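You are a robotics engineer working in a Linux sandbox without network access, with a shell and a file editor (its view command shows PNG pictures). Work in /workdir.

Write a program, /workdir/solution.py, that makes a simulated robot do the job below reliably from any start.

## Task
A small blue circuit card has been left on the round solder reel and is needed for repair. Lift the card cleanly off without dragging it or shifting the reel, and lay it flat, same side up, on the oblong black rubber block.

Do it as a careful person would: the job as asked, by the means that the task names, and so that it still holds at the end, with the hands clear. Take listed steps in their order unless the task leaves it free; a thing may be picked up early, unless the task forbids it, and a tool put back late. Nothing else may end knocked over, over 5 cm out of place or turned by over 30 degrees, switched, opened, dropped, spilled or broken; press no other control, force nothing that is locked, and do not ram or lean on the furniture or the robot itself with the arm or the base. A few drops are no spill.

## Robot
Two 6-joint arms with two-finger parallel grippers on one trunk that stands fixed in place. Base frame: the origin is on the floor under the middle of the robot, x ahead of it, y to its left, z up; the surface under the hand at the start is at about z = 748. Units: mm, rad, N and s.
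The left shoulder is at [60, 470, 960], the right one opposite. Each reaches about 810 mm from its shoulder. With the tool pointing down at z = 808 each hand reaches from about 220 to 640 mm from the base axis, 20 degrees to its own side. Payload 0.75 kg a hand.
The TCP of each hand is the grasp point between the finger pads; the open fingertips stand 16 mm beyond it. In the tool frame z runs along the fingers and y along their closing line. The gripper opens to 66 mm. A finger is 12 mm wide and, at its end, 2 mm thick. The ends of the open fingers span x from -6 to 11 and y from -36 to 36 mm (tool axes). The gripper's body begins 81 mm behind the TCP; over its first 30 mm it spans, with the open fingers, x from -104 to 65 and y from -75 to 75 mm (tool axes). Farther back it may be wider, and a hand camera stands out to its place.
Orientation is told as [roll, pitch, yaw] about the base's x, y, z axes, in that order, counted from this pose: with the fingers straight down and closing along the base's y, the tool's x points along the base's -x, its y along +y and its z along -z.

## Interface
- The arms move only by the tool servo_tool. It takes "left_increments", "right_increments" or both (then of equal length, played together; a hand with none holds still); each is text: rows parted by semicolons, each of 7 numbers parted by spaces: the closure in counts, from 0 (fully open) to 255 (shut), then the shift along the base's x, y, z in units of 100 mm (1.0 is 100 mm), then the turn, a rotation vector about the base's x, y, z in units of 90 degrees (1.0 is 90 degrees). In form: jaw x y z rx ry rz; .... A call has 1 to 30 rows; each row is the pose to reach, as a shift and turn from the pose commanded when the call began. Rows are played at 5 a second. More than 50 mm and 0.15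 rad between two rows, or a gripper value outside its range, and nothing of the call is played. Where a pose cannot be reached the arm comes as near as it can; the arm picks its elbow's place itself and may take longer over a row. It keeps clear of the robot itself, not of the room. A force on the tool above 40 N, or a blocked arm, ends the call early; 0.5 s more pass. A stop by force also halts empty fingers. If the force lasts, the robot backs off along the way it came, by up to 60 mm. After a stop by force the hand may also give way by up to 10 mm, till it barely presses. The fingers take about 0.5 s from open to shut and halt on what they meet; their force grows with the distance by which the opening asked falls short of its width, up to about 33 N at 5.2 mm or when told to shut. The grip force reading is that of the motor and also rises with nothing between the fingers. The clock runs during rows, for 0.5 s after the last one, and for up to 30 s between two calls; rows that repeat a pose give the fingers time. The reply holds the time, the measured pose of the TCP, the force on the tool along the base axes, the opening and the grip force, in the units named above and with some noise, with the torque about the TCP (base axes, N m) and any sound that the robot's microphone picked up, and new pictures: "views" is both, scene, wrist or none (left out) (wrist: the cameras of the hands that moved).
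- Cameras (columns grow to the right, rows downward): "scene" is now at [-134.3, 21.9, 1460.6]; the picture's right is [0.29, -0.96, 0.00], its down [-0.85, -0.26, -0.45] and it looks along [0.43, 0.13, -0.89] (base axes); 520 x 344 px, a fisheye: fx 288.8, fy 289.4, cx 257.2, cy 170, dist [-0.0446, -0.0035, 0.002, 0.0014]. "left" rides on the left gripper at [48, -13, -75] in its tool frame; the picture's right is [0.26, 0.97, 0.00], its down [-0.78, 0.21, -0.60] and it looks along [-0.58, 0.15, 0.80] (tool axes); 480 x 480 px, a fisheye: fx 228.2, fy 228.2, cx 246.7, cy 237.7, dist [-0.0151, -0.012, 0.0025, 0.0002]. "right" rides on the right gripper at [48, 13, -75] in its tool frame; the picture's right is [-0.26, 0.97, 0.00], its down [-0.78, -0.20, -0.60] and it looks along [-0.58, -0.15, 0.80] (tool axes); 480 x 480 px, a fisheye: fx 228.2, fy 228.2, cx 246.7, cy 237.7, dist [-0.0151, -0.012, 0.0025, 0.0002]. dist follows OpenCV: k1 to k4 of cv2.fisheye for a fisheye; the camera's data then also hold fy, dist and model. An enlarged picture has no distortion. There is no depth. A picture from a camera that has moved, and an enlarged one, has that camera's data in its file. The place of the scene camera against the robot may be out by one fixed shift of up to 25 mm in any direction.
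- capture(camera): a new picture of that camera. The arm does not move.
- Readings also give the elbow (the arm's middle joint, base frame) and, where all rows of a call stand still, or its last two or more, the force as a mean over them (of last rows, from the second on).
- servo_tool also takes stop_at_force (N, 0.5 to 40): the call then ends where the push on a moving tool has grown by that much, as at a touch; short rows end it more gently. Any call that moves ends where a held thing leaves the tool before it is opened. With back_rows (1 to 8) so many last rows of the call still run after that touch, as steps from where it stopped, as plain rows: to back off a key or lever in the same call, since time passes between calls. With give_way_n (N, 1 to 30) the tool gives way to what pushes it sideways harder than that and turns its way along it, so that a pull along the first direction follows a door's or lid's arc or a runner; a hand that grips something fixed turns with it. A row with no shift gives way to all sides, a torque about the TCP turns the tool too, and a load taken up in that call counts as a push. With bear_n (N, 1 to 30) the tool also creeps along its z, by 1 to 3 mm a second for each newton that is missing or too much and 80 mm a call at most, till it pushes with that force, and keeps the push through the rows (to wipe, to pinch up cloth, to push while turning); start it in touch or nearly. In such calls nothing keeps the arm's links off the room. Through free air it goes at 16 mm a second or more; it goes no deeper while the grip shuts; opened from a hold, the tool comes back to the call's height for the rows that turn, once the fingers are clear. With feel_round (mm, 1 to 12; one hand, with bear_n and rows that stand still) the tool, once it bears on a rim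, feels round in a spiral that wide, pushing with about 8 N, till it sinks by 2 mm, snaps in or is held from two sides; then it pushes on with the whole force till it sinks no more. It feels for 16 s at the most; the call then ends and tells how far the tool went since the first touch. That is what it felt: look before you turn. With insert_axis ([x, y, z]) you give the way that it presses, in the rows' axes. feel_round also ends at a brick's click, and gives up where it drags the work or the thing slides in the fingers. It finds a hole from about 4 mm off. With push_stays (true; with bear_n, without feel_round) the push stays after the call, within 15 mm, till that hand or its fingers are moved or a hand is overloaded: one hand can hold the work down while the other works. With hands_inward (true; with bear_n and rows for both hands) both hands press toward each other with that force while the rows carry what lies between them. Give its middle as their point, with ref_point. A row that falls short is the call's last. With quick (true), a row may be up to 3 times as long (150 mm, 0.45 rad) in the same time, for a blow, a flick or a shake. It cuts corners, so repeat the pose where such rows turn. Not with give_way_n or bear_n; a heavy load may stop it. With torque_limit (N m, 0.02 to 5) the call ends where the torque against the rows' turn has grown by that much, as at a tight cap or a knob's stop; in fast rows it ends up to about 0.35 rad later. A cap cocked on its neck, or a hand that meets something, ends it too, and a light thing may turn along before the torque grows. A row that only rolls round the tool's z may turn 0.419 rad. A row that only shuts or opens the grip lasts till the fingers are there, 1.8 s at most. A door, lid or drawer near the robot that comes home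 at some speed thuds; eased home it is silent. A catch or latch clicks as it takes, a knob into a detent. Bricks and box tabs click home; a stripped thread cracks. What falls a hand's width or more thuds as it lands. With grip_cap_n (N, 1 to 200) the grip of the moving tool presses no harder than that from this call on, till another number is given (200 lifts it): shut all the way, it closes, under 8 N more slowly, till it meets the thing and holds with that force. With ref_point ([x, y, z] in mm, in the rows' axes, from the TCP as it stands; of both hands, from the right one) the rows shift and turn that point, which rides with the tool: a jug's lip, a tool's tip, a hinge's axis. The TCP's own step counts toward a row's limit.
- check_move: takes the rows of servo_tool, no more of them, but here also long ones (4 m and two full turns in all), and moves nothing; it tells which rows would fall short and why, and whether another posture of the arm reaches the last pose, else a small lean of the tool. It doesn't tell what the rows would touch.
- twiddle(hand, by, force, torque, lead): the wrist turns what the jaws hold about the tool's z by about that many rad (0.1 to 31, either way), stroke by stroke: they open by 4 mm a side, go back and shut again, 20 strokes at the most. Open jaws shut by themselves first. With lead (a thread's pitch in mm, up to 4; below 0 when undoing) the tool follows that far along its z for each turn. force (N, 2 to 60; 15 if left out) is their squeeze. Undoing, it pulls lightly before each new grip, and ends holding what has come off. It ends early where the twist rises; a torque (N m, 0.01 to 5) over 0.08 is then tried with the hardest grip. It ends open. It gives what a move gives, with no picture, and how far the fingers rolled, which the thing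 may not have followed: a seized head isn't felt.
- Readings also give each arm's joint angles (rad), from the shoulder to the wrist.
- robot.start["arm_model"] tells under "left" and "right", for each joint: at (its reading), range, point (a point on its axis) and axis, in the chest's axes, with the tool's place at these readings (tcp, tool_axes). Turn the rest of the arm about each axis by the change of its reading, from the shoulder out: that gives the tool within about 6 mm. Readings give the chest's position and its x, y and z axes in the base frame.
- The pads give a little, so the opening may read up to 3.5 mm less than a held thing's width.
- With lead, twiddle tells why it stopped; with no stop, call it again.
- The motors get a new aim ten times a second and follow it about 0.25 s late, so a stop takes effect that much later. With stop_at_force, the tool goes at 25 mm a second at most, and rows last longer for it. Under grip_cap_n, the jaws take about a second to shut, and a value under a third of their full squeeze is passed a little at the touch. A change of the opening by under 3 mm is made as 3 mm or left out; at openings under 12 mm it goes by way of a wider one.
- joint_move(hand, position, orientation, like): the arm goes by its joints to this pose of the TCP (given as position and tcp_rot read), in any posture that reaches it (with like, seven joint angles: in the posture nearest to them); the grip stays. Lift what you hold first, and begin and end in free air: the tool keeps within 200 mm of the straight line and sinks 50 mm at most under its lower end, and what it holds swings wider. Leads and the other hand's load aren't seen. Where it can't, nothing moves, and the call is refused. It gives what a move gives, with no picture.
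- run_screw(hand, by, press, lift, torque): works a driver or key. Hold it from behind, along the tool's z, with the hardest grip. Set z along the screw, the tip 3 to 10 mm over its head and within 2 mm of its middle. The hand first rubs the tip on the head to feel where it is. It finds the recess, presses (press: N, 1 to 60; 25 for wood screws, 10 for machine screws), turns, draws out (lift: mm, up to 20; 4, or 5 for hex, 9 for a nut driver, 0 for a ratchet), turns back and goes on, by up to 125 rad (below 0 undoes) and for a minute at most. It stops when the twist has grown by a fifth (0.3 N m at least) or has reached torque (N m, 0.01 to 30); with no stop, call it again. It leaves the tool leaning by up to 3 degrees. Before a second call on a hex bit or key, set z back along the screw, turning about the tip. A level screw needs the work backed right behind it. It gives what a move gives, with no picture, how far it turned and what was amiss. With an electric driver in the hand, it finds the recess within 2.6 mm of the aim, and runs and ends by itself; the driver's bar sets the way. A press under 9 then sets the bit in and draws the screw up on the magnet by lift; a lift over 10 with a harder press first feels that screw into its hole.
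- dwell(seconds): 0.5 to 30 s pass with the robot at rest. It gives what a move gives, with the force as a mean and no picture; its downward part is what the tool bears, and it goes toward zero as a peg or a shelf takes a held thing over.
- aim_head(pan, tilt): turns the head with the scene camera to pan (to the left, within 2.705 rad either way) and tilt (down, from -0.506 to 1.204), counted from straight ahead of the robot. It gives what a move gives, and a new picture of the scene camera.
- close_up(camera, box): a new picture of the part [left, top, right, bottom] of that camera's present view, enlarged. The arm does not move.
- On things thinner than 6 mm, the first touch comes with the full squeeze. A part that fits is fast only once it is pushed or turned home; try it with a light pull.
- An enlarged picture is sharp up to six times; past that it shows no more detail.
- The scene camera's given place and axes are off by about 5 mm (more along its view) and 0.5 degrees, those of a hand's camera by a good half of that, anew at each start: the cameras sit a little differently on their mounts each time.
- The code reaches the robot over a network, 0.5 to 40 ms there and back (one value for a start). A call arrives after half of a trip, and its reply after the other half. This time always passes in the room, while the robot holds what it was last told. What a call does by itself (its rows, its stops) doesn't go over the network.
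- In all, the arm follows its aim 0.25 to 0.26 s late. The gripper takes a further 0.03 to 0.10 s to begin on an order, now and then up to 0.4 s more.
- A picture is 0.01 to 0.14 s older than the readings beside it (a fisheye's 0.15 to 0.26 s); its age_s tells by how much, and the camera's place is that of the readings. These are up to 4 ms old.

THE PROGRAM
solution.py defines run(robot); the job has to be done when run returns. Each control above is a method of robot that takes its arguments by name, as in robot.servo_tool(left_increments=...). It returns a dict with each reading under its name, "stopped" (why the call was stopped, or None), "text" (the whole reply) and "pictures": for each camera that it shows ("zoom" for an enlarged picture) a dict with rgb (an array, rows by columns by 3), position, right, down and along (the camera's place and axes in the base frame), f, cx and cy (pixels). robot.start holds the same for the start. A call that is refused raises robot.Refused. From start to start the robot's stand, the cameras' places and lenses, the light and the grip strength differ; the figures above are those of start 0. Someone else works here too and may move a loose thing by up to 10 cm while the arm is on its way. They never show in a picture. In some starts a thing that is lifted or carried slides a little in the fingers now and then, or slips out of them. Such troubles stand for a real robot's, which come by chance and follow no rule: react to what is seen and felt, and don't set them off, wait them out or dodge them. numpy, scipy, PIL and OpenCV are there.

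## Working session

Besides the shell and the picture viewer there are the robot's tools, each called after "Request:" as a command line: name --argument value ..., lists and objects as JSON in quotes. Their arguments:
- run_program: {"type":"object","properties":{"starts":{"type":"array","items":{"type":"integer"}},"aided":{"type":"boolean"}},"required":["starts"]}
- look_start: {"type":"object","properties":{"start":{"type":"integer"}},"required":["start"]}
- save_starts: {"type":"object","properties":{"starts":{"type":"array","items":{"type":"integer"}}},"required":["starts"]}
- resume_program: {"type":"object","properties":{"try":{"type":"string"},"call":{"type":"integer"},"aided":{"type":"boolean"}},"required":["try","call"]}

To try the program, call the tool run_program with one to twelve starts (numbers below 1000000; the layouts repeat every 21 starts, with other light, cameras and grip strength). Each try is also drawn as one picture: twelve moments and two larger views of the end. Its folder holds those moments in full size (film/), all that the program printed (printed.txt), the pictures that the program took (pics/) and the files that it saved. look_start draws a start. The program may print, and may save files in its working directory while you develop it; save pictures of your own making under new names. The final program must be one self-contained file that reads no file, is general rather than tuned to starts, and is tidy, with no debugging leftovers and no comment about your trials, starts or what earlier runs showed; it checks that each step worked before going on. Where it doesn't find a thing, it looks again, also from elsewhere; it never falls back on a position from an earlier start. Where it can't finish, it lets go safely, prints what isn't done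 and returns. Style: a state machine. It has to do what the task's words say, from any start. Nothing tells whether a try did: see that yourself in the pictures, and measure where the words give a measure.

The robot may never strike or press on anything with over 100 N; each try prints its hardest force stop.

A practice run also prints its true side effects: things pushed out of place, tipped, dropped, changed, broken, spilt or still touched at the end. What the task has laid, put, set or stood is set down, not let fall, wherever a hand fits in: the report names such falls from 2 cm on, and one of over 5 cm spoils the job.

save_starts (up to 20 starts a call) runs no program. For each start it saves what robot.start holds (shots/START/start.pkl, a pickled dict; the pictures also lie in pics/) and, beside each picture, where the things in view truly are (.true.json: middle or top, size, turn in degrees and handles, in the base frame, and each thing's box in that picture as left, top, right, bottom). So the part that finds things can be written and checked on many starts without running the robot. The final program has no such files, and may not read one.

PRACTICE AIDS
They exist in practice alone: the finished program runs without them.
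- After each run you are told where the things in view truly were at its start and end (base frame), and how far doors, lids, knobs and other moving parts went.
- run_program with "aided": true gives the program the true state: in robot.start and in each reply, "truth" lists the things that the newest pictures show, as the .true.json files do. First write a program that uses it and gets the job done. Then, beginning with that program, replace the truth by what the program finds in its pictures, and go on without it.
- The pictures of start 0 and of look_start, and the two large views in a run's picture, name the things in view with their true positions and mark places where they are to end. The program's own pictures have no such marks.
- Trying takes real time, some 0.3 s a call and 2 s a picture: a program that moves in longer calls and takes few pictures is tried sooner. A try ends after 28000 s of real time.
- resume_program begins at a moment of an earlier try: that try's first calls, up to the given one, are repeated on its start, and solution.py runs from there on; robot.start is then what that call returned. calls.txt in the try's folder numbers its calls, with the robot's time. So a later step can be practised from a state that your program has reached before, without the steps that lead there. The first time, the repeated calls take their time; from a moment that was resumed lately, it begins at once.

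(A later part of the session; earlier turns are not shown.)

```bash
cd /workdir; cat build.sh; ls src; sed -n 1,420p solution.py
```

```text
#!/bin/bash
cd /workdir
cat src/1_geometry.py src/2_vision.py src/3_arm.py src/4_job.py > final.py
if [ "$1" = final ]; then cp final.py solution.py; else cat final.py src/debug.py $1 > solution.py; fi
python3 -m py_compile solution.py && wc -l solution.py
1_geometry.py
2_vision.py
3_arm.py
4_job.py
debug.py
exp1.py
exp2.py
exp3.py
exp4.py
exp5.py
"""Lift the blue circuit card off the solder reel and lay it flat on the black rubber block.

The right hand takes the card by its two long edges where it overhangs the reel. The arm is soft
and its readings are off, so every fine step is steered by the wrist camera, which sees the
fingers, the card and the block in one picture. Units are mm, rad and N.
"""
from collections import Counter
from contextlib import suppress
from dataclasses import dataclass
from enum import Enum, auto
from itertools import cycle, product

import cv2
import numpy as np
from scipy.spatial.transform import Rotation

# ------------------------------------------------------------------------------------ geometry

X, Y, UP = np.eye(3)


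def unit(v):
    return v / np.linalg.norm(v, axis=-1, keepdims=True)


def turn(rotation_vector):
    return Rotation.from_rotvec(rotation_vector).as_matrix()


def turn_of(matrix):
    return Rotation.from_matrix(matrix).as_rotvec()


@dataclass
class Pose:
    """A frame: `a @ b` chains frames, `a(points)` maps points out of the frame."""
    R: np.ndarray
    p: np.ndarray

    @staticmethod
    def from_axes(axes, position):
        u, _, v = np.linalg.svd(np.array(axes, float).T)
        return Pose(u @ v, np.array(position, float))

    @staticmethod
    def flat(position, yaw=0.0):
        return Pose(turn(UP * yaw), np.array(position, float))

    def __matmul__(self, other):
        return Pose(self.R @ other.R, self(other.p))

    def __call__(self, points):
        return np.asarray(points, float) @ self.R.T + self.p

    def inv(self):
        return Pose(self.R.T, -self.R.T @ self.p)

    def moved(self, shift, spin=(0, 0, 0)):
        """Shifted along and turned about the outer axes."""
        return Pose(turn(spin) @ self.R, self.p + shift)

    def way_to(self, other):
        """The shift and turn that lead to the other pose, as six numbers."""
        return np.r_[other.p - self.p, turn_of(other.R @ self.R.T)]

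    def facing(self, direction):
        """The same slab, with its long axis counted the way of the direction."""
        return self if self.R[:, 0] @ direction >= 0 else self @ Pose.flat([0, 0, 0], np.pi)

    @property
    def yaw(self):
        return np.arctan2(self.R[1, 0], self.R[0, 0])

    @property
    def slope(self):
        return np.arccos(np.clip(self.R[2, 2], -1, 1))


@dataclass
class Slab:
    """A flat oblong thing. Its frame is in the middle of its top, with x along its length."""
    length: float
    width: float
    thickness: float
    edge_radius: float
    corner_radius: float

    def corners(self, margin=0.0, z=0.0):
        return np.array([[i * (self.length / 2 + margin), j * (self.width / 2 + margin), z]
                         for i, j in product((1, -1), repeat=2)])

    def outline(self, eye):
        """The four sides as they stand out for an eye at that point."""
        half, radius = np.array([self.length, self.width]) / 2, self.edge_radius
        sides = []
        for axis, sign in product((0, 1), (1, -1)):
            outward, along = np.eye(3)[axis] * sign, np.eye(3)[1 - axis]
            flank_shows = eye @ outward > half[axis] - radius
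            base = outward * (half[axis] - radius) + UP * (radius - self.thickness if flank_shows else -radius)
            normal = unit(np.cross(along, eye - base))
            normal *= np.sign(normal @ outward)
            span = half[1 - axis] - self.corner_radius
            steps = np.linspace(-span, span, int(2 * span) + 1)[:, None]
            sides.append((base + radius * normal + steps * along, normal, along))
        return sides


CARD = Slab(49, 32, 1, 0, 2.5)
BLOCK = Slab(78, 28, 8, 2, 4)
REEL_RADIUS = 22.5
LABEL_RADIUS = 20.5

FULL_OPENING = 66.0
TIP_FRONT, TIP_BACK, TIP_Z = 8.0, -2.0, 16.0    # corners of a fingertip, in tool axes
BACK_FLARE = np.radians(20)                     # a finger widens by this angle behind its tip
BACK_EDGE = Pose(turn(Y * BACK_FLARE), np.array([TIP_BACK, 0, TIP_Z]))


def label_outline(_eye):
    """The rim of the reel's round label."""
    angles = np.arange(0, 2 * np.pi, 1 / LABEL_RADIUS)
    outward = np.stack([np.cos(angles), np.sin(angles), 0 * angles], 1)
    return [(LABEL_RADIUS * outward, outward, np.cross(UP, outward))]


def finger_outline(_eye):
    """The tip, back edge and front edge of each wide open finger, in tool axes."""
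    sides = []
    for sign in (1, -1):
        y = sign * FULL_OPENING / 2
        for corner, along, steps, outward in (
                ([TIP_FRONT, y, TIP_Z], -X, np.arange(1, 9.1, 0.5), -sign * Y),
                ([TIP_BACK, y, TIP_Z], [-0.34, sign * 0.1, -0.94], np.arange(1, 23), -sign * Y),
                ([TIP_FRONT, y + sign * 1.5, TIP_Z], [0.17, sign * 0.42, -0.89], np.arange(1, 23), X)):
            along = unit(np.array(along))
            sides.append((corner + steps[:, None] * along, outward, along))
    return sides


def finger_points(openings, sides, heights, margin=0.0):
    """Points round the fingers at those heights above their tips, in tool axes."""
    opening, side, height, across, through = np.meshgrid(openings, sides, heights, np.linspace(0, 1, 5), (0, 1))
    back, front = TIP_BACK - 0.36 * height - margin, TIP_FRONT + 0.19 * height + margin
    inner, outer = 0.1 * height - margin / 2, 1.5 + 0.48 * height + margin
    return np.stack([back + across * (front - back), side * (opening / 2 + inner + through * (outer - inner)),
                     TIP_Z - height], -1).reshape(-1, 3)


def distance_from_reel(points, reel):
    """How near the points come to the reel whose top has that middle; below 0 if any is inside it."""
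    beyond = np.stack([np.hypot(*(points - reel)[:, :2].T) - REEL_RADIUS, points[:, 2] - reel[2]])
    return np.min(np.hypot(*np.maximum(beyond, 0)) + np.minimum(beyond.max(0), 0))


def leaning_fingers(lean, along, depth):
    """The fingers astride a card, in its frame, pointing down and by `lean` toward its +x end.

    The lowest corner of their tips is at x = along, and `depth` below the card's underside.
    """
    cos, sin = np.cos(lean), np.sin(lean)
    axes = np.array([[cos, 0, sin], [0, -1, 0], [sin, 0, -cos]]).T
    return Pose(axes, np.array([along, 0, -CARD.thickness - depth]) - axes @ [TIP_BACK, 0, TIP_Z])


# -------------------------------------------------------------------------------------- vision

CLEAR_FIT, FAIR_FIT = 0.72, 0.58    # merits of a fit that is beyond doubt, and of one that will do
HEIGHTS = (-24, -12, 0, 12, 24)     # at which a thing is sought, from where it is expected


class View:
    """A picture with its camera, and the parts of it where nearer things are in the way."""

    def __init__(self, picture):
        self.rgb = picture["rgb"].astype(np.float32)
        self.pose = Pose.from_axes([picture[axis] for axis in ("right", "down", "along")], picture["position"])
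        self.focal = np.array([picture["f"], picture.get("fy", picture["f"])])
        self.centre = np.array([picture["cx"], picture["cy"]])
        self.fisheye = picture["dist"] if picture.get("model") == "fisheye" else None
        self.hidden = np.zeros(self.rgb.shape[:2], np.uint8)

    def project(self, points):
        local = self.pose.inv()(points)
        if self.fisheye is None:
            return self.centre + self.focal * local[..., :2] / np.maximum(local[..., 2:], 1e-3)
        radius = np.hypot(local[..., 0], local[..., 1])
        angle = np.arctan2(radius, local[..., 2])
        bent = angle * (1 + sum(k * angle ** (2 * i + 2) for i, k in enumerate(self.fisheye)))
        return self.centre + self.focal * local[..., :2] * (bent / np.maximum(radius, 1e-9))[..., None]

    def sample(self, pixels):
        """The colours at a 2-d array of pixels, and which of them are in plain view."""
        pixels = np.clip(pixels, -1e4, 1e4).astype(np.float32)
        rgb = cv2.remap(self.rgb, pixels, None, cv2.INTER_LINEAR, borderMode=cv2.BORDER_REPLICATE)
        return rgb, cv2.remap(self.hidden, pixels, None, cv2.INTER_NEAREST, borderValue=1) == 0

    def plan(self, frame, half_x, half_y, step):
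        """A view from straight above of the frame's xy plane."""
        x, y = np.meshgrid(*(np.linspace(-half, half, 2 * int(half / step) + 1) for half in (half_x, half_y)))
        return self.sample(self.project(frame(np.stack([x, y, 0 * x], -1))))

    def hide(self, points):
        pixels = np.clip(self.project(points), -3000, 3000).astype(np.int32)
        cv2.fillConvexPoly(self.hidden, cv2.convexHull(pixels), 1)

    def box_round(self, points):
        """A square within the picture that takes in the points."""
        pixels, size = self.project(points), np.array(self.hidden.shape[::-1])
        half = np.clip(np.ptp(pixels, axis=0).max() / 2, 40, 150)
        middle = np.clip((pixels.min(0) + pixels.max(0)) / 2, half, size - half)
        return [int(edge) for edge in (*(middle - half), *(middle + half))]


def blueness(rgb):
    return (rgb[..., 2] - rgb[..., :2].max(-1)) / (rgb.max(-1) + 15)


def greenness(rgb):
    return (rgb[..., 1] - rgb[..., ::2].max(-1)) / (rgb.max(-1) + 15)


def greyness(rgb):
    return (rgb.min(-1) - rgb.max(-1)) / (rgb.max(-1) + 15)


def darkness(rgb):
    return -0.5 * np.log(rgb.max(-1) + 15)


def fine_detail(rgb):
    light = np.log(rgb.mean(-1) + 20)
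    return np.clip(abs(light - cv2.medianBlur(light, 5)) / 0.08, 0, 1)


def find_edges(view, points, outward, along, reach, feature):
    """Search across an outline, `reach` mm either way, for where the feature drops.

    Gives the edges' pixels, their normals (mm per pixel), and which were found and were in view.
    """
    pixels = view.project(points)
    tangent = view.project(points + along) - pixels
    scale = np.median(np.linalg.norm(tangent, axis=1))
    tangent = unit(tangent)
    normal = np.stack([-tangent[:, 1], tangent[:, 0]], 1)
    normal *= np.sign(((view.project(points + outward) - pixels) * normal).sum(1))[:, None]

    def strips(offsets):
        grid = pixels[:, None] + offsets[..., None] * normal[:, None]
        samples = [view.sample(grid + tangent[:, None] * aside * scale) for aside in (-0.33, 0, 0.33)]
        return np.mean([rgb for rgb, _ in samples], 0), samples[1][1]

    step = 0.5
    blur = round(max(2.0, 0.55 * scale) / step)
    span = int(np.ceil(max(reach * scale, 1.5) / step))
    rgb, seen = strips(np.arange(-span - 2 * blur, span + 2 * blur + 1)[None] * step)
    value = feature(cv2.blur(rgb, (blur | 1, 1)))
    tried = np.arange(-span, span + 1)
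    inner, outer = tried + span + blur, tried + span + 3 * blur
    drop = (value[:, inner] - value[:, outer]) * (seen[:, inner] & seen[:, outer])
    best = np.argmax(drop * (1 - 0.3 * (tried / span) ** 2), 1)
    offset = tried[best] * step
    for _ in range(2):
        rgb, _ = strips(offset[:, None] + np.arange(-blur, blur + 1) * step)
        beyond = rgb[:, -2:].mean(1, keepdims=True)
        contrast = rgb[:, :2].mean(1, keepdims=True) - beyond
        inside = np.clip(((rgb - beyond) * contrast).sum(2) / ((contrast ** 2).sum(2) + 1), 0, 1)
        offset = offset + (inside.sum(1) - blur - 0.5) * step
    in_view = seen[:, inner[span]] & seen[:, outer[span]]
    found = in_view & (drop[np.arange(len(points)), best] > 0.06)
    return pixels + offset[:, None] * normal, normal / scale, found, in_view


@dataclass
class Fit:
    """A fitted pose with, for each side, the edge points in view and those that bear it out."""
    pose: Pose
    in_view: np.ndarray
    agreeing: np.ndarray

    @property
    def share(self):
        return self.agreeing.sum() / max(self.in_view.sum(), 1)

    @property
    def merit(self):
        """The share of points that agree, less something for slope: things mostly lie level."""
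        return self.share - 0.4 * self.pose.slope

    def holds(self, share, sides):
        """Whether so many sides are each borne out by that share of their points."""
        return np.sum((self.agreeing >= 5) & (self.agreeing >= share * self.in_view)) >= sides


def fit_outline(view, outline, guess, feature, leeway, reaches=(3, 3, 1.5, 0.8, 0.6)):
    """Fit an outline to the picture's edges. `leeway` says how far the guess may be off."""
    pose, stiffness = guess, 1 / np.square(leeway)
    probes = np.diag([0.01] * 3 + [1e-4] * 3)
    for reach in reaches:
        sides = outline(pose.inv()(view.pose.p))
        points, outward, along = (np.concatenate([np.broadcast_to(side[i], side[0].shape) for side in sides])
                                  for i in range(3))
        edges, normals, found, in_view = find_edges(view, pose(points), outward @ pose.R.T, along @ pose.R.T,
                                                    reach, feature)

        def miss(trial):
            return ((view.project(trial(points)) - edges) * normals).sum(1)

        for _ in range(6):
            error = miss(pose)
            slopes = np.stack([(miss(pose.moved(d[:3], d[3:])) - error) / d.sum() for d in probes], 1)
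            weight = found / (1 + (error / max(0.12, reach / 5)) ** 2) / 0.3 ** 2
            change = -np.linalg.solve(slopes.T @ (slopes * weight[:, None]) + np.diag(stiffness),
                                      slopes.T @ (weight * error) + stiffness * guess.way_to(pose))
            pose = pose.moved(change[:3], change[3:])
    side_of = np.repeat(np.arange(len(sides)), [len(side[0]) for side in sides])
    return Fit(pose, np.bincount(side_of, in_view), np.bincount(side_of, found & (abs(miss(pose)) < 0.35)))


def rim_step(rims, cap):
    """How much the first channel drops across each side, from -1 to 1, for the mean and worst side."""
    steps = [np.clip(inner[..., 0] / (inner[..., -1] + 0.05) - outer[..., 0] / (outer[..., -1] + 0.05), -cap, cap)
             * np.minimum(inner[..., -1], outer[..., -1]) / cap for inner, outer in rims]
    return np.mean(steps, 0), np.min(steps, 0)


class CardLook:
    """Blue and full of small parts. From afar, the reel's green label beside it tells it too."""
    slab = CARD

    def __init__(self, label_weight=0.0):
        self.label_weight = label_weight

    @staticmethod
    def channels(rgb):
        return [np.clip(blueness(rgb), -0.4, 0.15), np.clip((blueness(rgb) - 0.02) / 0.2, 0, 1),
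                np.clip((greenness(rgb) - 0.15) / 0.15, 0, 1), fine_detail(rgb)]

    def score(self, inside, rims):
        mean, worst = rim_step(rims, 0.4)
        around = np.max([outer for _, outer in rims], 0)
        blue = np.minimum(inside[..., 1] / 0.45, 1) - around[..., 1]
        label = np.minimum(around[..., 2] / 0.4, 1) - 3 * inside[..., 2]
        detail = np.minimum(inside[..., 3] / 0.4, 1)
        return 0.7 * mean + 0.3 * worst + 0.6 * blue + 0.4 * (detail - 1) + self.label_weight * label


class BlockLook:
    """Plain, not bright and with little colour, on a coloured ground."""
    slab = BLOCK

    @staticmethod
    def channels(rgb):
        unlike = (np.clip((rgb.max(-1) - 170) / 50, 0, 1) + np.clip((-greyness(rgb) - 0.22) / 0.15, 0, 1)
                  + 0.5 * fine_detail(rgb))
        return [np.clip(greyness(rgb), -0.45, -0.15), unlike]

    @staticmethod
    def score(inside, rims):
        mean, worst = rim_step(rims, 0.25)
        return 0.6 * mean + 0.4 * worst - inside[..., 1] / (inside[..., -1] + 0.05)


def box_mean(image, width, height, dx=0.0, dy=0.0):
    mean = cv2.blur(image, (int(width) | 1, int(height) | 1), borderType=cv2.BORDER_CONSTANT)
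    return cv2.warpAffine(mean, np.float32([[1, 0, -dx], [0, 1, -dy]]), image.shape[1::-1])


def search_slab(view, look, centre, half, heights=(0,), step=1.5, count=3):
    """The likeliest flat places of a slab within `half` of the centre, as (score, pose), best first."""
    eye, cells = view.pose.p, int(half / step)
    size, length, width = 2 * cells + 1, look.slab.length / step, look.slab.width / step
    band = max(1, round(3 / step))
    gap = band / 2 + 0.7
    found = []
    for height in heights:
        middle = centre + (centre - eye) * height / (centre[2] - eye[2])
        rgb, seen = (cv2.resize(layer.astype(np.float32), (size, size), interpolation=cv2.INTER_AREA)
                     for layer in view.plan(Pose.flat(middle), (cells + 0.5) * step, (cells + 0.5) * step, step / 2))
        layers = np.dstack([channel * seen for channel in look.channels(rgb)] + [seen]).astype(np.float32)
        for degrees in range(0, 180, 6):
            turned = cv2.warpAffine(layers, cv2.getRotationMatrix2D((cells, cells), degrees, 1), (size, size))
            rims = [[box_mean(turned, band, width - 3, dx=sign * (length / 2 + g)) for g in (-gap, gap)]
                    for sign in (1, -1)]
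            rims += [[box_mean(turned, length - 3, band, dy=sign * (width / 2 + g)) for g in (-gap, gap)]
                     for sign in (1, -1)]
            score = look.score(box_mean(turned, length - 2, width - 2), rims).astype(np.float32)
            for _ in range(2):
                _, best, _, (x, y) = cv2.minMaxLoc(score)
                offset = Pose.flat([(x - cells) * step, (y - cells) * step, 0])
                found.append((best, Pose.flat(middle, np.radians(degrees)) @ offset))
                cv2.circle(score, (x, y), int(length / 2), -9, -1)
    distinct = []
    for score, pose in sorted(found, key=lambda entry: -entry[0]):
        if all(np.linalg.norm(np.cross(unit(other.p - eye), pose.p - eye)) > look.slab.width / 2
               for _, other in distinct):
            distinct.append((score, pose))
    return distinct[:count]


def fit_card(view, guess):
    """The fit of the card near the guess. It is tried at the guess's slope first, lest a wrong edge tip it."""
    def fit(start, tipping, reaches):
        return fit_outline(view, CARD.outline, start, lambda rgb: np.maximum(blueness(rgb), -0.15),
                           [5, 5, 15, tipping, tipping, 0.1], reaches)

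    steady = fit(fit(guess, 0.002, (3, 3, 1.5)).pose, 0.08, (1.2, 0.8, 0.6))
    if steady.merit > CLEAR_FIT:
        return steady
    return max(steady, fit(guess, 0.08, (3, 3, 1.5, 0.8, 0.6)), key=lambda each: each.merit)


def is_card(view, fit):
    """Whether the fit is borne out, with no side missing that should show, and deep blue inside."""
    rgb, seen = view.plan(fit.pose, CARD.length / 2 - 1, CARD.width / 2 - 1, 0.5)
    missing = (fit.in_view >= 15) & (fit.agreeing < 0.2 * fit.in_view)
    return (fit.holds(0.45, 3) and fit.merit > FAIR_FIT and not missing.any()
            and np.sum(seen & (blueness(rgb) > 0.11)) > 0.1 * seen.sum())


def shows_parts(view, card):
```

```bash
cd /workdir; sed -n 420,800p solution.py
```

```text
def shows_parts(view, card):
    """Whether the side with the parts is up; the other is plain."""
    rgb, seen = view.plan(card, CARD.length / 2 - 1.5, CARD.width / 2 - 1.5, 0.5)
    fine, coarse = (cv2.GaussianBlur(np.log(rgb.mean(-1) + 20), (0, 0), sigma) for sigma in (1, 3.2))
    return np.sum(seen & (abs(fine - coarse) > 0.05)) > 0.22 * seen.sum()


def fit_block(view, guess):
    """The pose of the level block near the guess, or None."""
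    fit = fit_outline(view, BLOCK.outline, Pose.flat(guess.p, guess.yaw), greyness, [5, 5, 15, 0.002, 0.002, 0.1])
    return fit.pose if fit.holds(0.6, 3) and fit.share > 0.6 else None


def track_block(view, last):
    """The pose of a block that is mostly hidden, within a few mm of where it last was, or None."""
    fits = [fit_outline(view, BLOCK.outline, Pose.flat(last([dx, dy, 0]), last.yaw), greyness,
                        [5, 5, 2, 0.002, 0.002, 0.03], reaches=(2.5, 1.5, 0.8, 0.6))
            for dx, dy in ((0, 0), (0, 4), (0, -4), (4, 0), (-4, 0))]
    fit = max(fits, key=lambda each: 2 * each.agreeing.sum() - each.in_view.sum())
    if not fit.holds(0.5, 2) or fit.share < 0.6:
        return None
    if fit.agreeing[:2].min() >= 5:
        return fit.pose
    sight = fit.pose.p - view.pose.p    # with an end hidden, its size tells little of its height
    return fit.pose.moved(sight * (last.p[2] - fit.pose.p[2]) / sight[2])


def find_card(view, centre, half, last=None):
    """The card's pose, or None. It is tried at its last pose, then at the likeliest places round the centre."""
    def guesses():
        if last:
            yield last
        yield from (place for score, place in search_slab(view, CardLook(0.3), centre, half, HEIGHTS) if score > 0.4)

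    fair = []
    for fit in (fit_card(view, guess) for guess in guesses()):
        if is_card(view, fit) and abs(fit.pose.p[2] - centre[2]) < 2 * max(HEIGHTS):
            if fit.merit > CLEAR_FIT:
                return fit.pose
            fair.append(fit)
    return max(fair, key=lambda fit: fit.merit).pose if fair else None


def spot_card(view, centre, half):
    """Where the card may be in a wide view, the likeliest place first."""
    places = search_slab(view, CardLook(0.5), centre, half, step=2, count=8)
    return [place.p for _, place in sorted(places, key=lambda entry: -entry[0] - fit_card(view, entry[1]).merit)]


def spot_block(view, centre, half):
    """Where the block may be, the likeliest place first."""
    return [place for score, place in search_slab(view, BlockLook(), centre, half, HEIGHTS) if score > 0.3]


def find_block(view, centre, half):
    return next(filter(None, (fit_block(view, place) for place in spot_block(view, centre, half))), None)


def find_reel(view, card):
    """The middle of the reel's top in the card's frame, from the part of its label that shows, or None."""
    view.hide(card(CARD.corners(0.5)))
    top = card @ Pose.flat(-UP * CARD.thickness)
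    (points, outward, _), = label_outline(None)
    steps = np.arange(-30, 31.0)
    middles = np.array([[x, y, 0] for x, y in product(steps, steps)])
    (inner, inner_seen), (outer, outer_seen) = (
        view.sample(view.project(top(middles[:, None] + points[::2] + d * outward[::2]))) for d in (-1, 1))
    drop = np.clip(greenness(inner), 0, 0.3) - np.clip(greenness(outer), 0, 0.3)
    guess = top @ Pose.flat(middles[np.argmax((drop * (inner_seen & outer_seen)).sum(1))])
    fit = fit_outline(view, label_outline, guess, lambda rgb: np.maximum(greenness(rgb), 0),
                      [3, 3, 0.01, 1e-4, 1e-4, 1e-4], reaches=(1.2, 0.8))
    middle = card.inv()(fit.pose.p)
    return middle if fit.agreeing[0] >= 25 and np.linalg.norm(middle) < REEL_RADIUS else None


def find_fingers(view, guess):
    """The true pose of the wide open fingers, or None if they don't stand out from the ground."""
    points, outward = (np.concatenate([np.broadcast_to(side[i], side[0].shape) for side in finger_outline(None)])[::3]
                       for i in range(2))
    shifts = np.array(list(product(np.arange(-10, 10.1, 0.8), repeat=3)))
    inner, outer = (darkness(view.sample(view.project(guess(shifts[:, None] + points + d * outward)))[0])
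                    for d in (-0.9, 0.9))
    best = guess @ Pose.flat(shifts[np.argmax(np.clip(inner - outer, -0.3, 0.3).mean(1))])
    fit = fit_outline(view, finger_outline, best, darkness, [5, 5, 5, 0.004, 0.004, 0.004], reaches=(1.2, 0.8, 0.6))
    return fit.pose if fit.holds(0.7, 5) else None


# ----------------------------------------------------------------------------------------- arm

HAND, IDLE_HAND = "right", "left"
FINGERS_DOWN = np.diag([-1.0, 1.0, -1.0])


class Halted(Exception):
    """A step cannot go on."""


def rows_text(closure, ways):
    return "; ".join(f"{closure} " + " ".join(f"{value:.5f}" for value in (*way[:3] / 100, *way[3:] / (np.pi / 2)))
                     for way in ways)


class Kinematics:
    """The chain of the six working joints, from the robot's own description."""
    LIMIT_MARGIN = 0.06
    LEAST_ELBOW_BEND = 0.74    # a straighter arm wavers, and reads forces that aren't there

    def __init__(self, start):
        model = start["arm_model"][HAND]
        chest = Pose.from_axes(start["chest axes"], start["chest position"])
        self.joints = [i for i, (low, high) in enumerate(model["range"]) if high > low]
        self.zero, points, axes, limits = (np.array(model[key], float)[self.joints]
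                                           for key in ("at", "point", "axis", "range"))
        self.points, self.axes = chest(points), unit(axes @ chest.R.T)
        self.tool = chest @ Pose.from_axes(model["tool_axes"], model["tcp"])
        self.low, self.high = limits[:, 0] + self.LIMIT_MARGIN, limits[:, 1] - self.LIMIT_MARGIN
        self.low[2] = self.LEAST_ELBOW_BEND
        self.shoulder = self.points[1]

    def forward(self, angles):
        """The tool's pose and Jacobian."""
        link, axes, points = Pose.flat([0, 0, 0]), [], []
        for axis, point, angle in zip(self.axes, self.points, angles - self.zero):
            axes.append(link.R @ axis)
            points.append(link(point))
            rotation = turn(axis * angle)
            link = link @ Pose(rotation, point - rotation @ point)
        tool = link @ self.tool
        return tool, np.hstack([np.cross(axes, tool.p - np.array(points)), axes]).T

    def inverse(self, goal, angles):
        """The joint angles for a tool pose, sought from the given ones, or None."""
        for _ in range(25):
            tool, jacobian = self.forward(angles)
            change = np.linalg.lstsq(jacobian, tool.way_to(goal), rcond=None)[0]
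            angles = angles + change / max(1, abs(change).max() / 0.3)
            angles[2] = max(angles[2], 0.1)
            if abs(change).max() < 1e-5:
                return angles
        return None


class Arm:
    """Moves the soft arm by its joints.

    A joint stands still until its command leads it by enough to overcome its load and friction.
    The lead for the load is learnt from each move; that for friction is given only while it moves.
    """
    PLAY = np.array([2, 22, 6, 3, 4, 2.5]) / 1000        # about half of each joint's dead band
    SCATTER = np.array([1.5, 4, 4, 2, 2, 2]) / 1000      # how exactly each joint can be set
    LEARNING = np.array([0.4, 0.7, 0.3, 0.3, 0.3, 0.3])
    MOST_LEARNT = 0.015                                  # since the last swing; more would come of pressing
    MOST_MISS = 17.0                                     # a free move ends nearer to its aim than this
    SHOULDER = np.eye(6)[1]

    def __init__(self, robot):
        self.robot, self.chain = robot, Kinematics(robot.start)
        self.closure = 0
        self.read(robot.start)
        self.command = self.angles.copy()
        self.sag = self.free_sag = np.zeros(6)

    def read(self, reply):
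        """Take in a reply. The position is read more finely than the angles, so it refines them."""
        angles = np.array(reply[f"{HAND}_joint angles"])[self.chain.joints]
        tool, jacobian = self.chain.forward(angles)
        self.angles = angles + np.linalg.pinv(jacobian[:3]) @ (reply[f"{HAND}_position"] - tool.p)
        self.tool, self.jacobian = self.chain.forward(self.angles)
        self.opening = reply[f"{HAND}_opening"]
        self.reply = reply
        if reply.get("stopped"):
            self.command = self.angles + self.lead(self.SHOULDER)
            raise Halted(reply["stopped"])

    def lead(self, directions=0):
        return self.sag + directions * self.PLAY

    def angles_for(self, tool, near):
        angles = self.chain.inverse(tool, near)
        if angles is None:
            raise Halted("the pose is out of reach")
        return angles

    def swing(self, tool):
        """Move by the joints through free air. From then on the robot's own command is known exactly."""
        goal, like = self.angles_for(tool, self.angles), np.zeros(7)
        like[self.chain.joints] = command = goal + self.lead(np.sign(goal - self.angles))
        aim = self.chain.forward(command)[0]
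        orientation = Rotation.from_matrix(aim.R @ FINGERS_DOWN).as_euler("xyz")
        self.read(self.robot.joint_move(hand=HAND, position=aim.p.tolist(), orientation=orientation.tolist(),
                                        like=like.tolist()))
        self.command = command
        self.sag = self.free_sag = self.sag + np.maximum(self.LEARNING, self.SHOULDER) * (goal - self.angles)

    def play(self, commands, **options):
        """Send joint commands as rows, with more rows between where the steps are too long."""
        rows, last = [], self.command
        for command in commands:
            way = self.chain.forward(last)[0].way_to(self.chain.forward(command)[0])
            count = int(max(np.linalg.norm(way[:3]) / 45, np.linalg.norm(way[3:]) / 0.14)) + 1
            rows += list(np.linspace(last, command, count + 1)[1:])
            last = command
        for first in range(0, len(rows), 30):
            origin, batch = self.chain.forward(self.command)[0], rows[first:first + 30]
            text = rows_text(self.closure, [origin.way_to(self.chain.forward(row)[0]) for row in batch])
            self.read(self.robot.servo_tool(**{f"{HAND}_increments": text}, **options))
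            self.command = batch[-1]

    def follow(self, path):
        """Run through joint angles, and learn from what each joint falls short by."""
        steps = np.diff([self.angles, *path], axis=0)
        directions = np.sign(steps) * (abs(steps) > 1e-4)
        commands = [angles + self.lead(direction) for angles, direction in zip(path, directions)]
        self.play([self.angles + self.lead(directions[0]), *commands, *[commands[-1]] * 3,
                   *[path[-1] + self.lead()] * 2])
        if np.linalg.norm(self.chain.forward(path[-1])[0].p - self.tool.p) > self.MOST_MISS:
            raise Halted("something holds the arm up")
        self.sag = np.clip(self.sag + self.LEARNING * (path[-1] - self.angles),
                           self.free_sag - self.MOST_LEARNT, self.free_sag + self.MOST_LEARNT)

    def reaches(self, tool):
        angles = self.chain.inverse(tool, self.angles)
        return angles is not None and all((self.chain.low < angles) & (angles < self.chain.high))

    def drawn_in(self, tool, distance):
        return tool.moved(unit((self.chain.shoulder - tool.p) * [1, 1, 0]) * distance)

    def within_reach(self, tool, farthest):
        """The pose, drawn level toward the shoulder as far as is needed; failing that, the present one."""
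        return next(filter(self.reaches, (self.drawn_in(tool, way) for way in range(0, farthest, 6))), self.tool)

    def go(self, tool, step=25):
        """Move the tool along a straight line, by `step` mm a row."""
        way, path = self.tool.way_to(tool), [self.angles]
        count = int(max(np.linalg.norm(way[:3]) / step, np.linalg.norm(way[3:]) / 0.1)) + 1
        for share in np.arange(1, count + 1) / count:
            path.append(self.angles_for(self.tool.moved(way[:3] * share, way[3:] * share), path[-1]))
        self.follow(path[1:])

    def nudge(self, way, gauge):
        """Make a small move with the fewest joints that will do, since each adds its stick-slip.

        The gauge turns a way into shares of what may be left of it.
        """
        wanted, effect = gauge @ way, gauge @ self.jacobian

        def plan(used):
            change = np.linalg.lstsq(effect * used, wanted, rcond=None)[0] * used
            left = effect @ change - wanted
            return abs(left).max() > 0.7, left @ left + np.sum((effect * used * self.SCATTER) ** 2), change

        plans = [plan(np.array(used)) for used in product((0, 1), repeat=6) if any(used)]
        change = min(plans, key=lambda entry: entry[:2])[2]
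        count = int(np.linalg.norm(way[:3]) / 3) + 1
        self.follow([self.angles + change * (k + 1) / count for k in range(count)])

    @property
    def arc(self):
        """The tool's way for each mm that the shoulder alone lifts it."""
        return self.jacobian[:3] @ self.SHOULDER / (self.jacobian[2] @ self.SHOULDER)

    def raise_by_shoulder(self, height):
        """Lift or lower with one joint alone, so that no other can set off first and push sideways."""
        change, start = self.SHOULDER * height / (self.jacobian[2] @ self.SHOULDER), self.tool.p[2]
        self.follow([self.angles + change * share for share in (1 / 3, 2 / 3, 1)])
        return self.tool.p[2] - start

    def set_jaws(self, opening, **options):
        self.closure = round(255 * (1 - opening / FULL_OPENING))
        self.play([self.command] * 2, **options)


class Hand(Arm):
    """The arm with its wrist camera, and what that has shown of the hand's true pose."""

    def __init__(self, robot):
        super().__init__(robot)
        self.lens = View(robot.start["pictures"][HAND])
        self.camera = self.tool.inv() @ self.lens.pose    # the camera, in the tool's frame as read
        self.mount = self.camera.inv()                    # the fingers, in the camera's frame
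        self.tilt = Pose.flat([0, 0, 0])                  # how the hand is truly turned against its reading
        self.calibrated = False

    @property
    def fingers(self):
        return self.tool @ self.tilt @ self.camera @ self.mount

    def tool_for(self, fingers):
        return fingers @ (self.tilt @ self.camera @ self.mount).inv()

    def steer(self, fingers, frame, tolerance):
        """True if the fingers are at that pose, within a tolerance taken in the frame; else move them on."""
        way = self.tool.way_to(self.tool_for(fingers))
        lever = np.eye(6)
        lever[:3, 3:] = np.cross(np.eye(3), frame.p - fingers.p).T
        gauge = np.kron(np.eye(2), frame.R.T) @ lever / np.array(tolerance)[:, None]
        if abs(gauge @ way).max() < 1:
            return True
        if np.linalg.norm(way[:3]) > 11:
            self.go(self.tool_for(fingers), step=5)
        else:
            self.nudge(way, gauge)
        return False

    def look(self, points=None):
        """A wrist picture with the fingers masked: enlarged round the points, or the whole of it."""
        if points is None:
            view = View(self.robot.capture(camera=HAND)["pictures"][HAND])
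        else:
            self.lens.pose = self.tool @ self.tilt @ self.camera
            view = View(self.robot.close_up(camera=HAND, box=self.lens.box_round(points))["pictures"]["zoom"])
        self.camera = self.tool.inv() @ view.pose
        view.pose = self.tool @ self.tilt @ self.camera
        for side, height in product((1, -1), range(-1, 69, 10)) if self.calibrated else ():
            view.hide(self.fingers(finger_points(self.opening, side, (height, height + 10), margin=1.0)))
        return view

    def calibrate(self):
        """Measure where the wide open fingers are before the camera."""
        view = self.look(self.fingers([[x, y, z] for x, y, z in product((-10, 20), (-48, 48), (0, 20))]))
        fingers = find_fingers(view, self.fingers)
        if fingers:
            self.mount, self.calibrated = view.pose.inv() @ fingers, True

    def level_by(self, view, thing):
        """Correct the hand's tilt, and the view, by a thing that lies level. Gives its corrected pose."""
        spin = turn(np.cross(thing.R[:, 2], UP))
        correction = Pose(spin, self.tool.p - spin @ self.tool.p)
        self.tilt = self.tool.inv() @ correction @ self.tool @ self.tilt
        view.pose = correction @ view.pose
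        return correction @ thing


# ----------------------------------------------------------------------------------------- job

WORK_AREA = np.array([430.0, 20.0, 775.0])    # the middle of the bench top that the hand can reach
HEAD_VIEWS = ((0.0, 0.85), (0.25, 0.95), (-0.25, 0.75))
HIGH = 1120.0                                 # a height at which the hands are out of the way
VIEW_LEAN = np.radians(25)
LEANS = np.radians(np.arange(18, 33.1, 1.5))
MOST_LEAN = np.radians(36)                    # beyond this the gripper's body comes too near the bench
GRIP_OPENING = 42.0
GRIP_FORCE = 10.0
DEEP_GRIP = 4.5                               # of the fingertips below an overhanging card
SHALLOW_GRIP = 1.2                            # where something may lie under them
REEL_CLEARANCE = 2.0
CARRY_HEIGHT = 15.0
RELEASE_GAPS = (3.0, 4.5, 9.0)                # as seen, after 0, 1 and 2 steps in which the card hardly sank
REACH_TO_SPARE = 10.0                         # since the block's place is known only roughly before the grip
MOST_OFF_CENTRE = 10


class State(Enum):
    SURVEY = auto()
    FIND_CARD = auto()
    MEASURE = auto()
    APPROACH = auto()
    GRIP = auto()
    LIFT = auto()
    FIND_BLOCK = auto()
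    SEEK_BLOCK = auto()
    CARRY = auto()
    LOWER = auto()
    RELEASE = auto()
    VERIFY = auto()
    RETREAT = auto()
    RECOVER = auto()
    GIVE_UP = auto()
    DONE = auto()


class Job:
    """One method for each state; each does its step, checks it and names the next state."""
    MOST_VISITS = 7

    def __init__(self, robot):
        self.robot, self.hand = robot, Hand(robot)
        self.visits, self.head_views = Counter(), cycle(HEAD_VIEWS)
        self.card = self.block = self.reel = None    # where they were last seen
        self.on_reel = self.overhangs = False
        self.parts_up = None                         # which side of the card was up at first
```

```bash
cd /workdir; sed -n 800,1167p solution.py; cat src/debug.py
```

```text
        self.parts_up = None                         # which side of the card was up at first
        self.source = None                           # where the card was taken from
        self.hold = None                             # the fingers, in the card's frame
        self.trouble = "the card was not seen to lie flat on the rubber block"
        self.lead = None                             # where to seek the card

    def run(self):
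        state = State.SURVEY
        while state is not State.DONE:
            self.visits[state] += 1
            if self.visits[state] > self.MOST_VISITS:
                state = State.GIVE_UP
            try:
                state = getattr(self, state.name.lower())()
            except (Halted, self.robot.Refused) as reason:
                print(f"{state.name} was halted: {reason}")
                state = State.RECOVER

    # -- moving

    def outward(self, slab):
        return slab.facing(slab.p - self.hand.chain.shoulder)

    def viewpoint(self, place, height):
        """The tool's pose for looking down on a place, as near to over it as the arm reaches."""
        fingers = Pose.flat(place.p + UP * height, place.yaw) @ leaning_fingers(VIEW_LEAN, 18, 0)
        return self.hand.within_reach(self.hand.tool_for(fingers), height + 30)

    def rise(self, height, step=10):
        self.hand.go(self.hand.tool.moved(UP * height), step)

    def break_contact(self):
        """Lift the hand cleanly by a few mm."""
        risen = 0
        for _ in range(6):
            risen += self.hand.raise_by_shoulder(10 - risen)
            if risen > 4:
                return
        raise Halted("the hand does not rise")

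    def bring_card(self, card, step):
        self.hand.go(self.hand.tool_for(card @ self.hold), step)

    def eased(self, card):
        """That pose of the held card, changed no more than is needed to bring it within reach.

        First the fingers lean more, so that the card's near end hangs down; then they stop short.
        """
        most = MOST_LEAN - np.arctan2(self.hold.R[0, 2], -self.hold.R[2, 2])
        for tip, short in (*product(np.arange(0, most, 0.02), [0]), *product([most], range(MOST_OFF_CENTRE + 1))):
            pose = card @ Pose(turn(-Y * tip), np.array([-short, 0, abs(tip) * CARD.length / 2]))
            if self.hand.reaches(self.hand.tool_for(pose @ self.hold)):
                break
        return pose

    def bring_card_back(self):
        """Hold the card over the place from which it was taken."""
        above = self.eased(self.source.moved(UP * CARRY_HEIGHT))
        self.rise(max(above.p[2] - self.card.p[2], 1))
        self.bring_card(above, step=15)
        self.card = above

    def goal(self, short=0.0):
        """The card's pose on the middle of the block, or so many mm short of it."""
        return self.block @ Pose.flat([-short, 0, CARD.thickness])

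    def holding(self):
        return self.hand.closure == 255 and -4 < self.hand.opening - CARD.width < 2

    def lies_on_block(self):
        offset = abs(self.goal().inv()(self.card.p))
        return all(offset < [14, 7, 5]) and self.card.slope < np.radians(8)

    # -- seeing

    def look_from_head(self):
        """An enlarged picture of the work area, with the head turned another way each time."""
        pan, tilt = next(self.head_views)
        scene = View(self.robot.aim_head(pan=pan, tilt=tilt)["pictures"]["scene"])
        box = scene.box_round(WORK_AREA + np.array([[-190, 0, 0], [190, 0, 0], [0, -200, 0], [0, 200, 0]]))
        return View(self.robot.close_up(camera="scene", box=box)["pictures"]["zoom"])

    def see_card(self, leeway=50):
        """Measure the card anew near where it was. Gives the view, or None if it isn't there."""
        view = self.hand.look(self.card(CARD.corners(leeway - 28)))
        card = find_card(view, self.card.p, leeway, last=self.card)
        if card is None:
            return None
        self.card = self.outward(card)
        return view

    def see_card_from_afar(self, place):
        card = find_card(self.hand.look(Pose.flat(place)(CARD.corners(85))), place, 120)
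        if card:
            self.card = self.outward(card)
        return card is not None

    def see_held(self, points):
        """A view of the points with the held card masked; it also shows if the card has slid."""
        view, felt = self.hand.look(points), self.hand.fingers @ self.hold.inv()
        self.card = (find_card(view, felt.p, 40, last=felt) or felt).facing(felt.R[:, 0])
        self.hold = self.card.inv() @ self.hand.fingers
        view.hide(self.card(CARD.corners(0.7)))
        return view

    def see_block(self):
        """Seek the block in the whole wrist picture, then measure it in an enlarged one."""
        def look(points=None):
            view = self.hand.look(points)
            view.hide(self.card(CARD.corners(0.7)))
            return view

        for place in spot_block(look(), self.block.p, 150):
            block = find_block(look(place(BLOCK.corners(25))), place.p, 60)
            if block:
                self.block = self.outward(block)
                return True
        return False

    def see_block_below(self):
        """Follow the block while the held card hides most of it."""
        both = np.vstack([self.block(BLOCK.corners(12)), (self.hand.fingers @ self.hold.inv())(CARD.corners(8))])
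        block = track_block(self.see_held(both), self.block)
        self.block = block or self.block
        return block is not None

    # -- holding

    def clearance(self, hold):
        """The room between the reel and the fingers as they close, counted up to what is wanted."""
        if self.reel is None:
            return REEL_CLEARANCE
        points = finger_points((CARD.width, GRIP_OPENING), (1, -1), np.arange(0, 45, 0.5))
        return min(distance_from_reel((self.card @ hold)(points), self.reel), REEL_CLEARANCE)

    def plan_hold(self, depth):
        """The hold nearest the card's middle that clears the reel, with the least lean that is in reach.

        Down beside the reel, room for the fingers counts for more than bringing the card level to the block.
        """
        def serves(place):
            return all(self.hand.reaches(self.hand.tool_for(place.moved(UP * height) @ hold))
                       for height in (0, CARRY_HEIGHT))

        alongs = sorted(np.arange(-18, 19 + depth, 0.25), key=abs)
        holds = [max((leaning_fingers(lean, along, depth) for along in alongs), key=self.clearance) for lean in LEANS]
        for hold, leaning_more in zip(holds, holds[1:]):
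            cramped = not self.on_reel and self.clearance(leaning_more) < self.clearance(hold)
            if serves(self.card) and (cramped or serves(self.hand.drawn_in(self.goal(), -REACH_TO_SPARE))):
                return hold
        return holds[-1]

    def line_up(self, height, tolerance, tries):
        """Steer the fingers to that height over their hold, looking again after each step."""
        planned = self.card
        for _ in range(tries):
            view = self.see_card()
            if not view or np.linalg.norm(self.card.p - planned.p) > 15:
                raise Halted("the card is not where it was")
            if self.on_reel:
                self.card = self.hand.level_by(view, self.card)
            fingers = (self.card @ self.hold).moved(UP * height)
            tip = fingers @ BACK_EDGE
            if self.hand.steer(fingers, tip if self.overhangs else Pose(self.card.R, tip.p), tolerance):
                return True
        return False

    def line_up_over_block(self):
        """True if the fingertips are beside the block, or will sink past its edges; else steer them so."""
        height = (self.hand.fingers @ BACK_EDGE).p[2] - self.block.p[2]
        above = self.eased(self.goal()).moved(self.hand.arc * height)
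        above.p[2] = self.card.p[2] + max(3 - height, 0)
        fingers = above @ self.hold
        return height < 1 or self.hand.steer(fingers, Pose(self.block.R, (fingers @ BACK_EDGE).p),
                                             [3.5, 1.3, 3, 0.04, 0.05, 0.05])

    # -- states

    def survey(self):
        """With both hands out of the way, note from the head what may be the card and the block."""
        hand = self.hand
        climb = HIGH - hand.reply[f"{IDLE_HAND}_position"][2]
        ways = [np.r_[UP * climb * k / 6, 0, 0, 0] for k in range(1, 7)]
        self.robot.servo_tool(**{f"{IDLE_HAND}_increments": rows_text(0, ways)})
        hand.swing(hand.within_reach(hand.tool.moved(UP * (HIGH - hand.tool.p[2])), 300))
        view = self.look_from_head()
        self.lead = spot_card(view, WORK_AREA, 220)[0]
        self.block = self.outward(search_slab(view, BlockLook(), WORK_AREA - UP * 10, 220, step=2)[0][1])
        return State.FIND_CARD

    def find_card(self):
        """Make sure of the card from well above, and from several sides, since it may glare."""
        over = WORK_AREA + np.clip(self.lead - WORK_AREA, -60, 60)
        for aside in ([-20, -20, 0], [-80, -10, 0], [20, 20, 0]):
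            self.hand.swing(self.viewpoint(Pose.flat(over + aside, np.pi / 2), 200))
            if (self.see_card_from_afar(self.lead)
                    or any(map(self.see_card_from_afar, spot_card(self.hand.look(), WORK_AREA, 220)[:2]))):
                return State.MEASURE
        return State.SURVEY

    def measure(self):
        """From close by, measure the fingers, the card and what it lies on."""
        hand, parts_up = self.hand, None
        hand.go(self.viewpoint(self.card, 100))
        self.see_card(leeway=80)
        for height, aside in ((45, 0), (35, -10), (55, 15)):
            hand.go(self.viewpoint(self.card @ Pose.flat([0, aside, 0]), height), step=15)
            if not hand.calibrated:
                hand.calibrate()
            view = hand.calibrated and self.see_card()
            if not view:
                continue
            parts_up, reel = shows_parts(view, self.card), find_reel(view, self.card)
            self.on_reel = reel is not None
            if self.on_reel:
                self.card = hand.level_by(view, self.card)
                self.reel = self.card(reel)
            if self.on_reel or self.reel is not None and self.card.p[2] < self.reel[2] - 8:
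                break
        if parts_up is None:
            return State.RECOVER
        if self.parts_up is None:
            self.parts_up = parts_up
        if parts_up != self.parts_up or self.card.slope > np.radians(30):
            self.trouble = "the card has turned over or stands on edge, and is not on the rubber block"
            return State.GIVE_UP
        self.see_block()
        if np.linalg.norm(self.card.p - self.block.p) < 16 and self.visits[State.VERIFY] < self.visits[State.LIFT]:
            return State.VERIFY
        return State.APPROACH

    def approach(self):
        """Bring the fingers astride the card: well down where it overhangs, else barely below its edges."""
        self.hold = self.plan_hold(DEEP_GRIP)
        self.overhangs = self.on_reel and self.clearance(self.hold) > REEL_CLEARANCE / 2
        if not self.overhangs:
            self.hold = self.plan_hold(SHALLOW_GRIP)
        self.hand.set_jaws(GRIP_OPENING, grip_cap_n=GRIP_FORCE)
        self.bring_card(self.card.moved(UP * 24), step=10)
        if not self.line_up(10, [1.5, 1.2, 2.5, 0.025, 0.04, 0.025], tries=12):
            return State.RECOVER
        if self.overhangs:
            return State.GRIP if self.line_up(0, [1.1, 0.7, 1.9, 0.03, 0.06, 0.03], tries=12) else State.RECOVER
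        self.line_up(0, [3, 2.5, 1.2, 0.04, 0.08, 0.06], tries=3)    # the ground may keep them from going so low
        return State.GRIP

    def grip(self):
        hand = self.hand
        hand.set_jaws(CARD.width + 3.5)
        hand.set_jaws(0)
        if not self.holding() or not self.see_card():
            return State.RECOVER
        self.hold = self.card.inv() @ hand.fingers
        return State.LIFT

    def lift(self):
        self.source = self.card
        self.break_contact()
        self.bring_card(self.source.moved(UP * (CARRY_HEIGHT if self.on_reel else 2 * CARRY_HEIGHT)), step=4)
        self.see_held(self.source(CARD.corners(22)))
        return State.FIND_BLOCK if self.holding() else State.RECOVER

    def find_block(self):
        """Carry the card level to where the whole block shows beyond it, and measure that."""
        for aside in (0, -35):
            stand_off = self.goal(80) @ Pose.flat([0, aside, 0])
            stand_off.p[2] = max(self.card.p[2], self.block.p[2] + 25)
            self.hand.go(self.hand.within_reach(self.hand.tool_for(stand_off @ self.hold), 60), step=15)
            self.see_held(stand_off(CARD.corners(22)))
            if not self.holding():
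                return State.RECOVER
            if self.see_block():
                return State.CARRY
        return State.SEEK_BLOCK

    def seek_block(self):
        """Go back the way the card came, and seek the block from there, failing that from the head."""
        self.bring_card_back()
        if not self.see_block():
            for place in spot_block(self.look_from_head(), WORK_AREA - UP * 10, 220)[:1]:
                self.block = self.outward(Pose.flat([*place.p[:2], self.block.p[2]], place.yaw))
        return State.FIND_BLOCK

    def carry(self):
        self.bring_card(self.eased(self.goal(35).moved(UP * 20)), step=12)
        if not self.see_block_below():
            return State.RECOVER
        self.bring_card(self.eased(self.goal()).moved(self.hand.arc * 13), step=8)
        return State.LOWER

    def lower(self):
        """Keep the card lined up over the block, and sink it by the shoulder till it all but touches."""
        stalls = steerings = 0
        for _ in range(20):
            if stalls == len(RELEASE_GAPS) or not self.see_block_below() or not self.holding():
                break
            gap = self.card.p[2] - self.goal().p[2]
            if gap < RELEASE_GAPS[stalls]:
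                return State.RELEASE
            if steerings < 6 and not self.line_up_over_block():
                stalls, steerings = 0, steerings + 1
                continue
            step = max(gap - 8, min(gap - 2, 3))
            stalls = stalls + 1 if self.hand.raise_by_shoulder(-step) > -0.4 * step else 0
        return State.RECOVER

    def release(self):
        self.hand.set_jaws(GRIP_OPENING)
        self.break_contact()
        self.rise(20)
        self.hand.set_jaws(FULL_OPENING)
        return State.VERIFY

    def verify(self):
        for height, aside in ((None, 0), (45, -15), (60, 15)):
            if height:
                self.hand.go(self.viewpoint(self.goal() @ Pose.flat([0, aside, 0]), height), step=10)
            view = self.hand.look(self.block(BLOCK.corners(15)))
            card = find_card(view, self.goal().p, 60, last=self.card)
            if card:
                self.card, same_side_up = self.outward(card), shows_parts(view, card) == self.parts_up
                view.hide(card(CARD.corners(0.7)))
                block = track_block(view, self.block)
                self.block = block or self.block
                if block and same_side_up and self.lies_on_block():
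                    return State.RETREAT
        return State.RECOVER

    def retreat(self):
        with suppress(Halted):
            self.hand.go(self.hand.within_reach(self.hand.tool.moved(UP * 100), 150), step=15)
        print("The card lies flat on the block.")
        return State.DONE

    def recover(self):
        """Back off upward. Go on with the card if it is still held, else seek it again."""
        hand = self.hand
        if hand.closure == 255:
            self.card = hand.fingers @ self.hold.inv()
        if self.holding() and self.source:
            self.rise(max(self.block.p[2] + 30 - self.card.p[2], 3), step=5)
            hand.swing(hand.tool.moved(UP * 3))
            self.card = hand.fingers @ self.hold.inv()
            return State.SEEK_BLOCK
        hand.set_jaws(max(hand.opening, GRIP_OPENING))
        self.rise(40)
        hand.set_jaws(FULL_OPENING)
        if self.card is None:
            return State.SURVEY
        self.lead = np.r_[self.card.p[:2], WORK_AREA[2]]
        return State.FIND_CARD

    def give_up(self):
        """Put the card back if it is still held, and get clear."""
        hand = self.hand
        with suppress(Halted, self.robot.Refused):
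            if self.holding() and self.source:
                self.bring_card_back()
                self.bring_card(self.eased(self.source.moved(UP * 2)), step=4)
        with suppress(Halted, self.robot.Refused):
            hand.set_jaws(max(hand.opening, GRIP_OPENING))
            self.rise(60)
        print(f"Not done: {self.trouble}.")
        return State.DONE


def run(robot):
    Job(robot).run()


# ---- practice only
import pickle, time, traceback
np.set_printoptions(suppress=True, linewidth=200, precision=1, floatmode='fixed')
LOG, LINES, TRUTH = [], [], {}
def say(*a): LINES.append(' '.join(str(x) for x in a))
class Spy:
    def __init__(s, robot): s._r = robot; s.start = robot.start; s.Refused = robot.Refused; LOG.append(('start', {}, robot.start))
    def __getattr__(s, name):
        def call(**kw):
            r = getattr(s._r, name)(**kw); LOG.append((name, kw, r))
            for t in r.get('truth', []): TRUTH[t['name']] = t
            if r.get('stopped'): say('   STOPPED', name, r['stopped'])
            return r
        return call
def _wrap(cls, name, after):
    f = getattr(cls, name)
    def g(self, *a, **k):
        before = getattr(self, 'tool', None), getattr(self, 'angles', None)
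        r = f(self, *a, **k); after(self, r, before, *a); return r
    setattr(cls, name, g)
def _truth():
    return ' '.join('%s %s y%s t%s' % (n[:4], TRUTH[n]['centre'], TRUTH[n]['yaw'], TRUTH[n]['tilt']) for n in ('blue spare phone board', 'solder reel', 'black hard rubber block') if n in TRUTH)
_wrap(Arm, 'follow', lambda s, r, b, path: say('   %d t=%.1f want' % (len(LOG) - 1, s.reply['t']), b[0].way_to(s.chain.forward(path[-1])[0])[:3], 'got', b[0].way_to(s.tool)[:3], 'dq', np.round((path[-1] - b[1]) * 1e3).astype(int), 'err', np.round((path[-1] - s.angles) * 1e3).astype(int), 'sag', np.round(s.sag * 1e3).astype(int), 'op', s.opening))
_wrap(Arm, 'set_jaws', lambda s, r, b, o: say('   %d t=%.1f jaws %.0f moved' % (len(LOG) - 1, s.reply['t'], o), b[0].way_to(s.tool)[:3], 'dq', np.round((s.angles - b[1]) * 1e3).astype(int), 'op', s.opening, _truth()))
_wrap(Arm, 'swing', lambda s, r, b, o: say('   %d t=%.1f swing' % (len(LOG) - 1, s.reply['t']), s.tool.p, 'sag', np.round(s.sag * 1e3).astype(int)))
_wrap(Hand, 'level_by', lambda s, r, b, v, t: say('      level %.2f tilt' % np.degrees(t.slope), np.degrees(turn_of(s.tilt.R))))
_wrap(Hand, 'calibrate', lambda s, r, b: say('      calibrated', s.calibrated, (s.camera @ s.mount).p))
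_nudge = Arm.nudge
def _n(s, w, g):
    say('      nudge', w[:3], np.degrees(w[3:]), 'shares', g @ w, _truth()); _nudge(s, w, g)
Arm.nudge = _n
_wrap(Job, 'see_block_below', lambda s, r, b: say('      both', r, 'card in block', s.block.inv()(s.card.p) - [0, 0, 1], 'true', Pose.flat(np.array(TRUTH['black hard rubber block']['centre']) + [0, 0, 5.5], np.radians(TRUTH['black hard rubber block']['yaw'] + 180)).inv()(TRUTH['blue spare phone board']['centre']) if TRUTH else '', 'block', s.block.p, 'B', s.hold([TIP_BACK, 0, TIP_Z]), 'slope %.1f' % np.degrees(s.card.slope)))
def _state(name):
    f = getattr(Job, name)
    def g(s):
        say(name.upper()); r = f(s); h = s.hand
        d = lambda P: '-' if P is None else '%s y%.1f s%.1f' % (P.p, np.degrees(P.yaw), np.degrees(P.slope))
        say('  ->', r.name, 'card', d(s.card), 'block', d(s.block), 'q', np.round(h.angles, 2).tolist(), 'op', h.opening, h.reply['right_grasp_force'], '|', _truth())
        if s.card is not None and name in ('approach', 'grip', 'lift', 'lower'):
            g_ = s.card.inv() @ h.fingers
            say('     cornerB in card', g_([TIP_BACK, 0, TIP_Z]), 'lean %.1f' % np.degrees(np.arctan2(g_.R[0, 2], -g_.R[2, 2])), 'yaxis', np.degrees(g_.R[::2, 1]), 'card in block', s.block.inv()(s.card.p) if s.block else '')
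        return r
    setattr(Job, name, g)
for _s in State:
    if _s is not State.DONE: _state(_s.name.lower())
def run(robot):
    try:
        Job(Spy(robot)).run()
    except Exception:
        say(traceback.format_exc()); print(traceback.format_exc()[-600:])
    finally:
        open('trace.txt', 'w').write('\n'.join(LINES) + '\n')
        pickle.dump(LOG, open('log.pkl', 'wb'))
```

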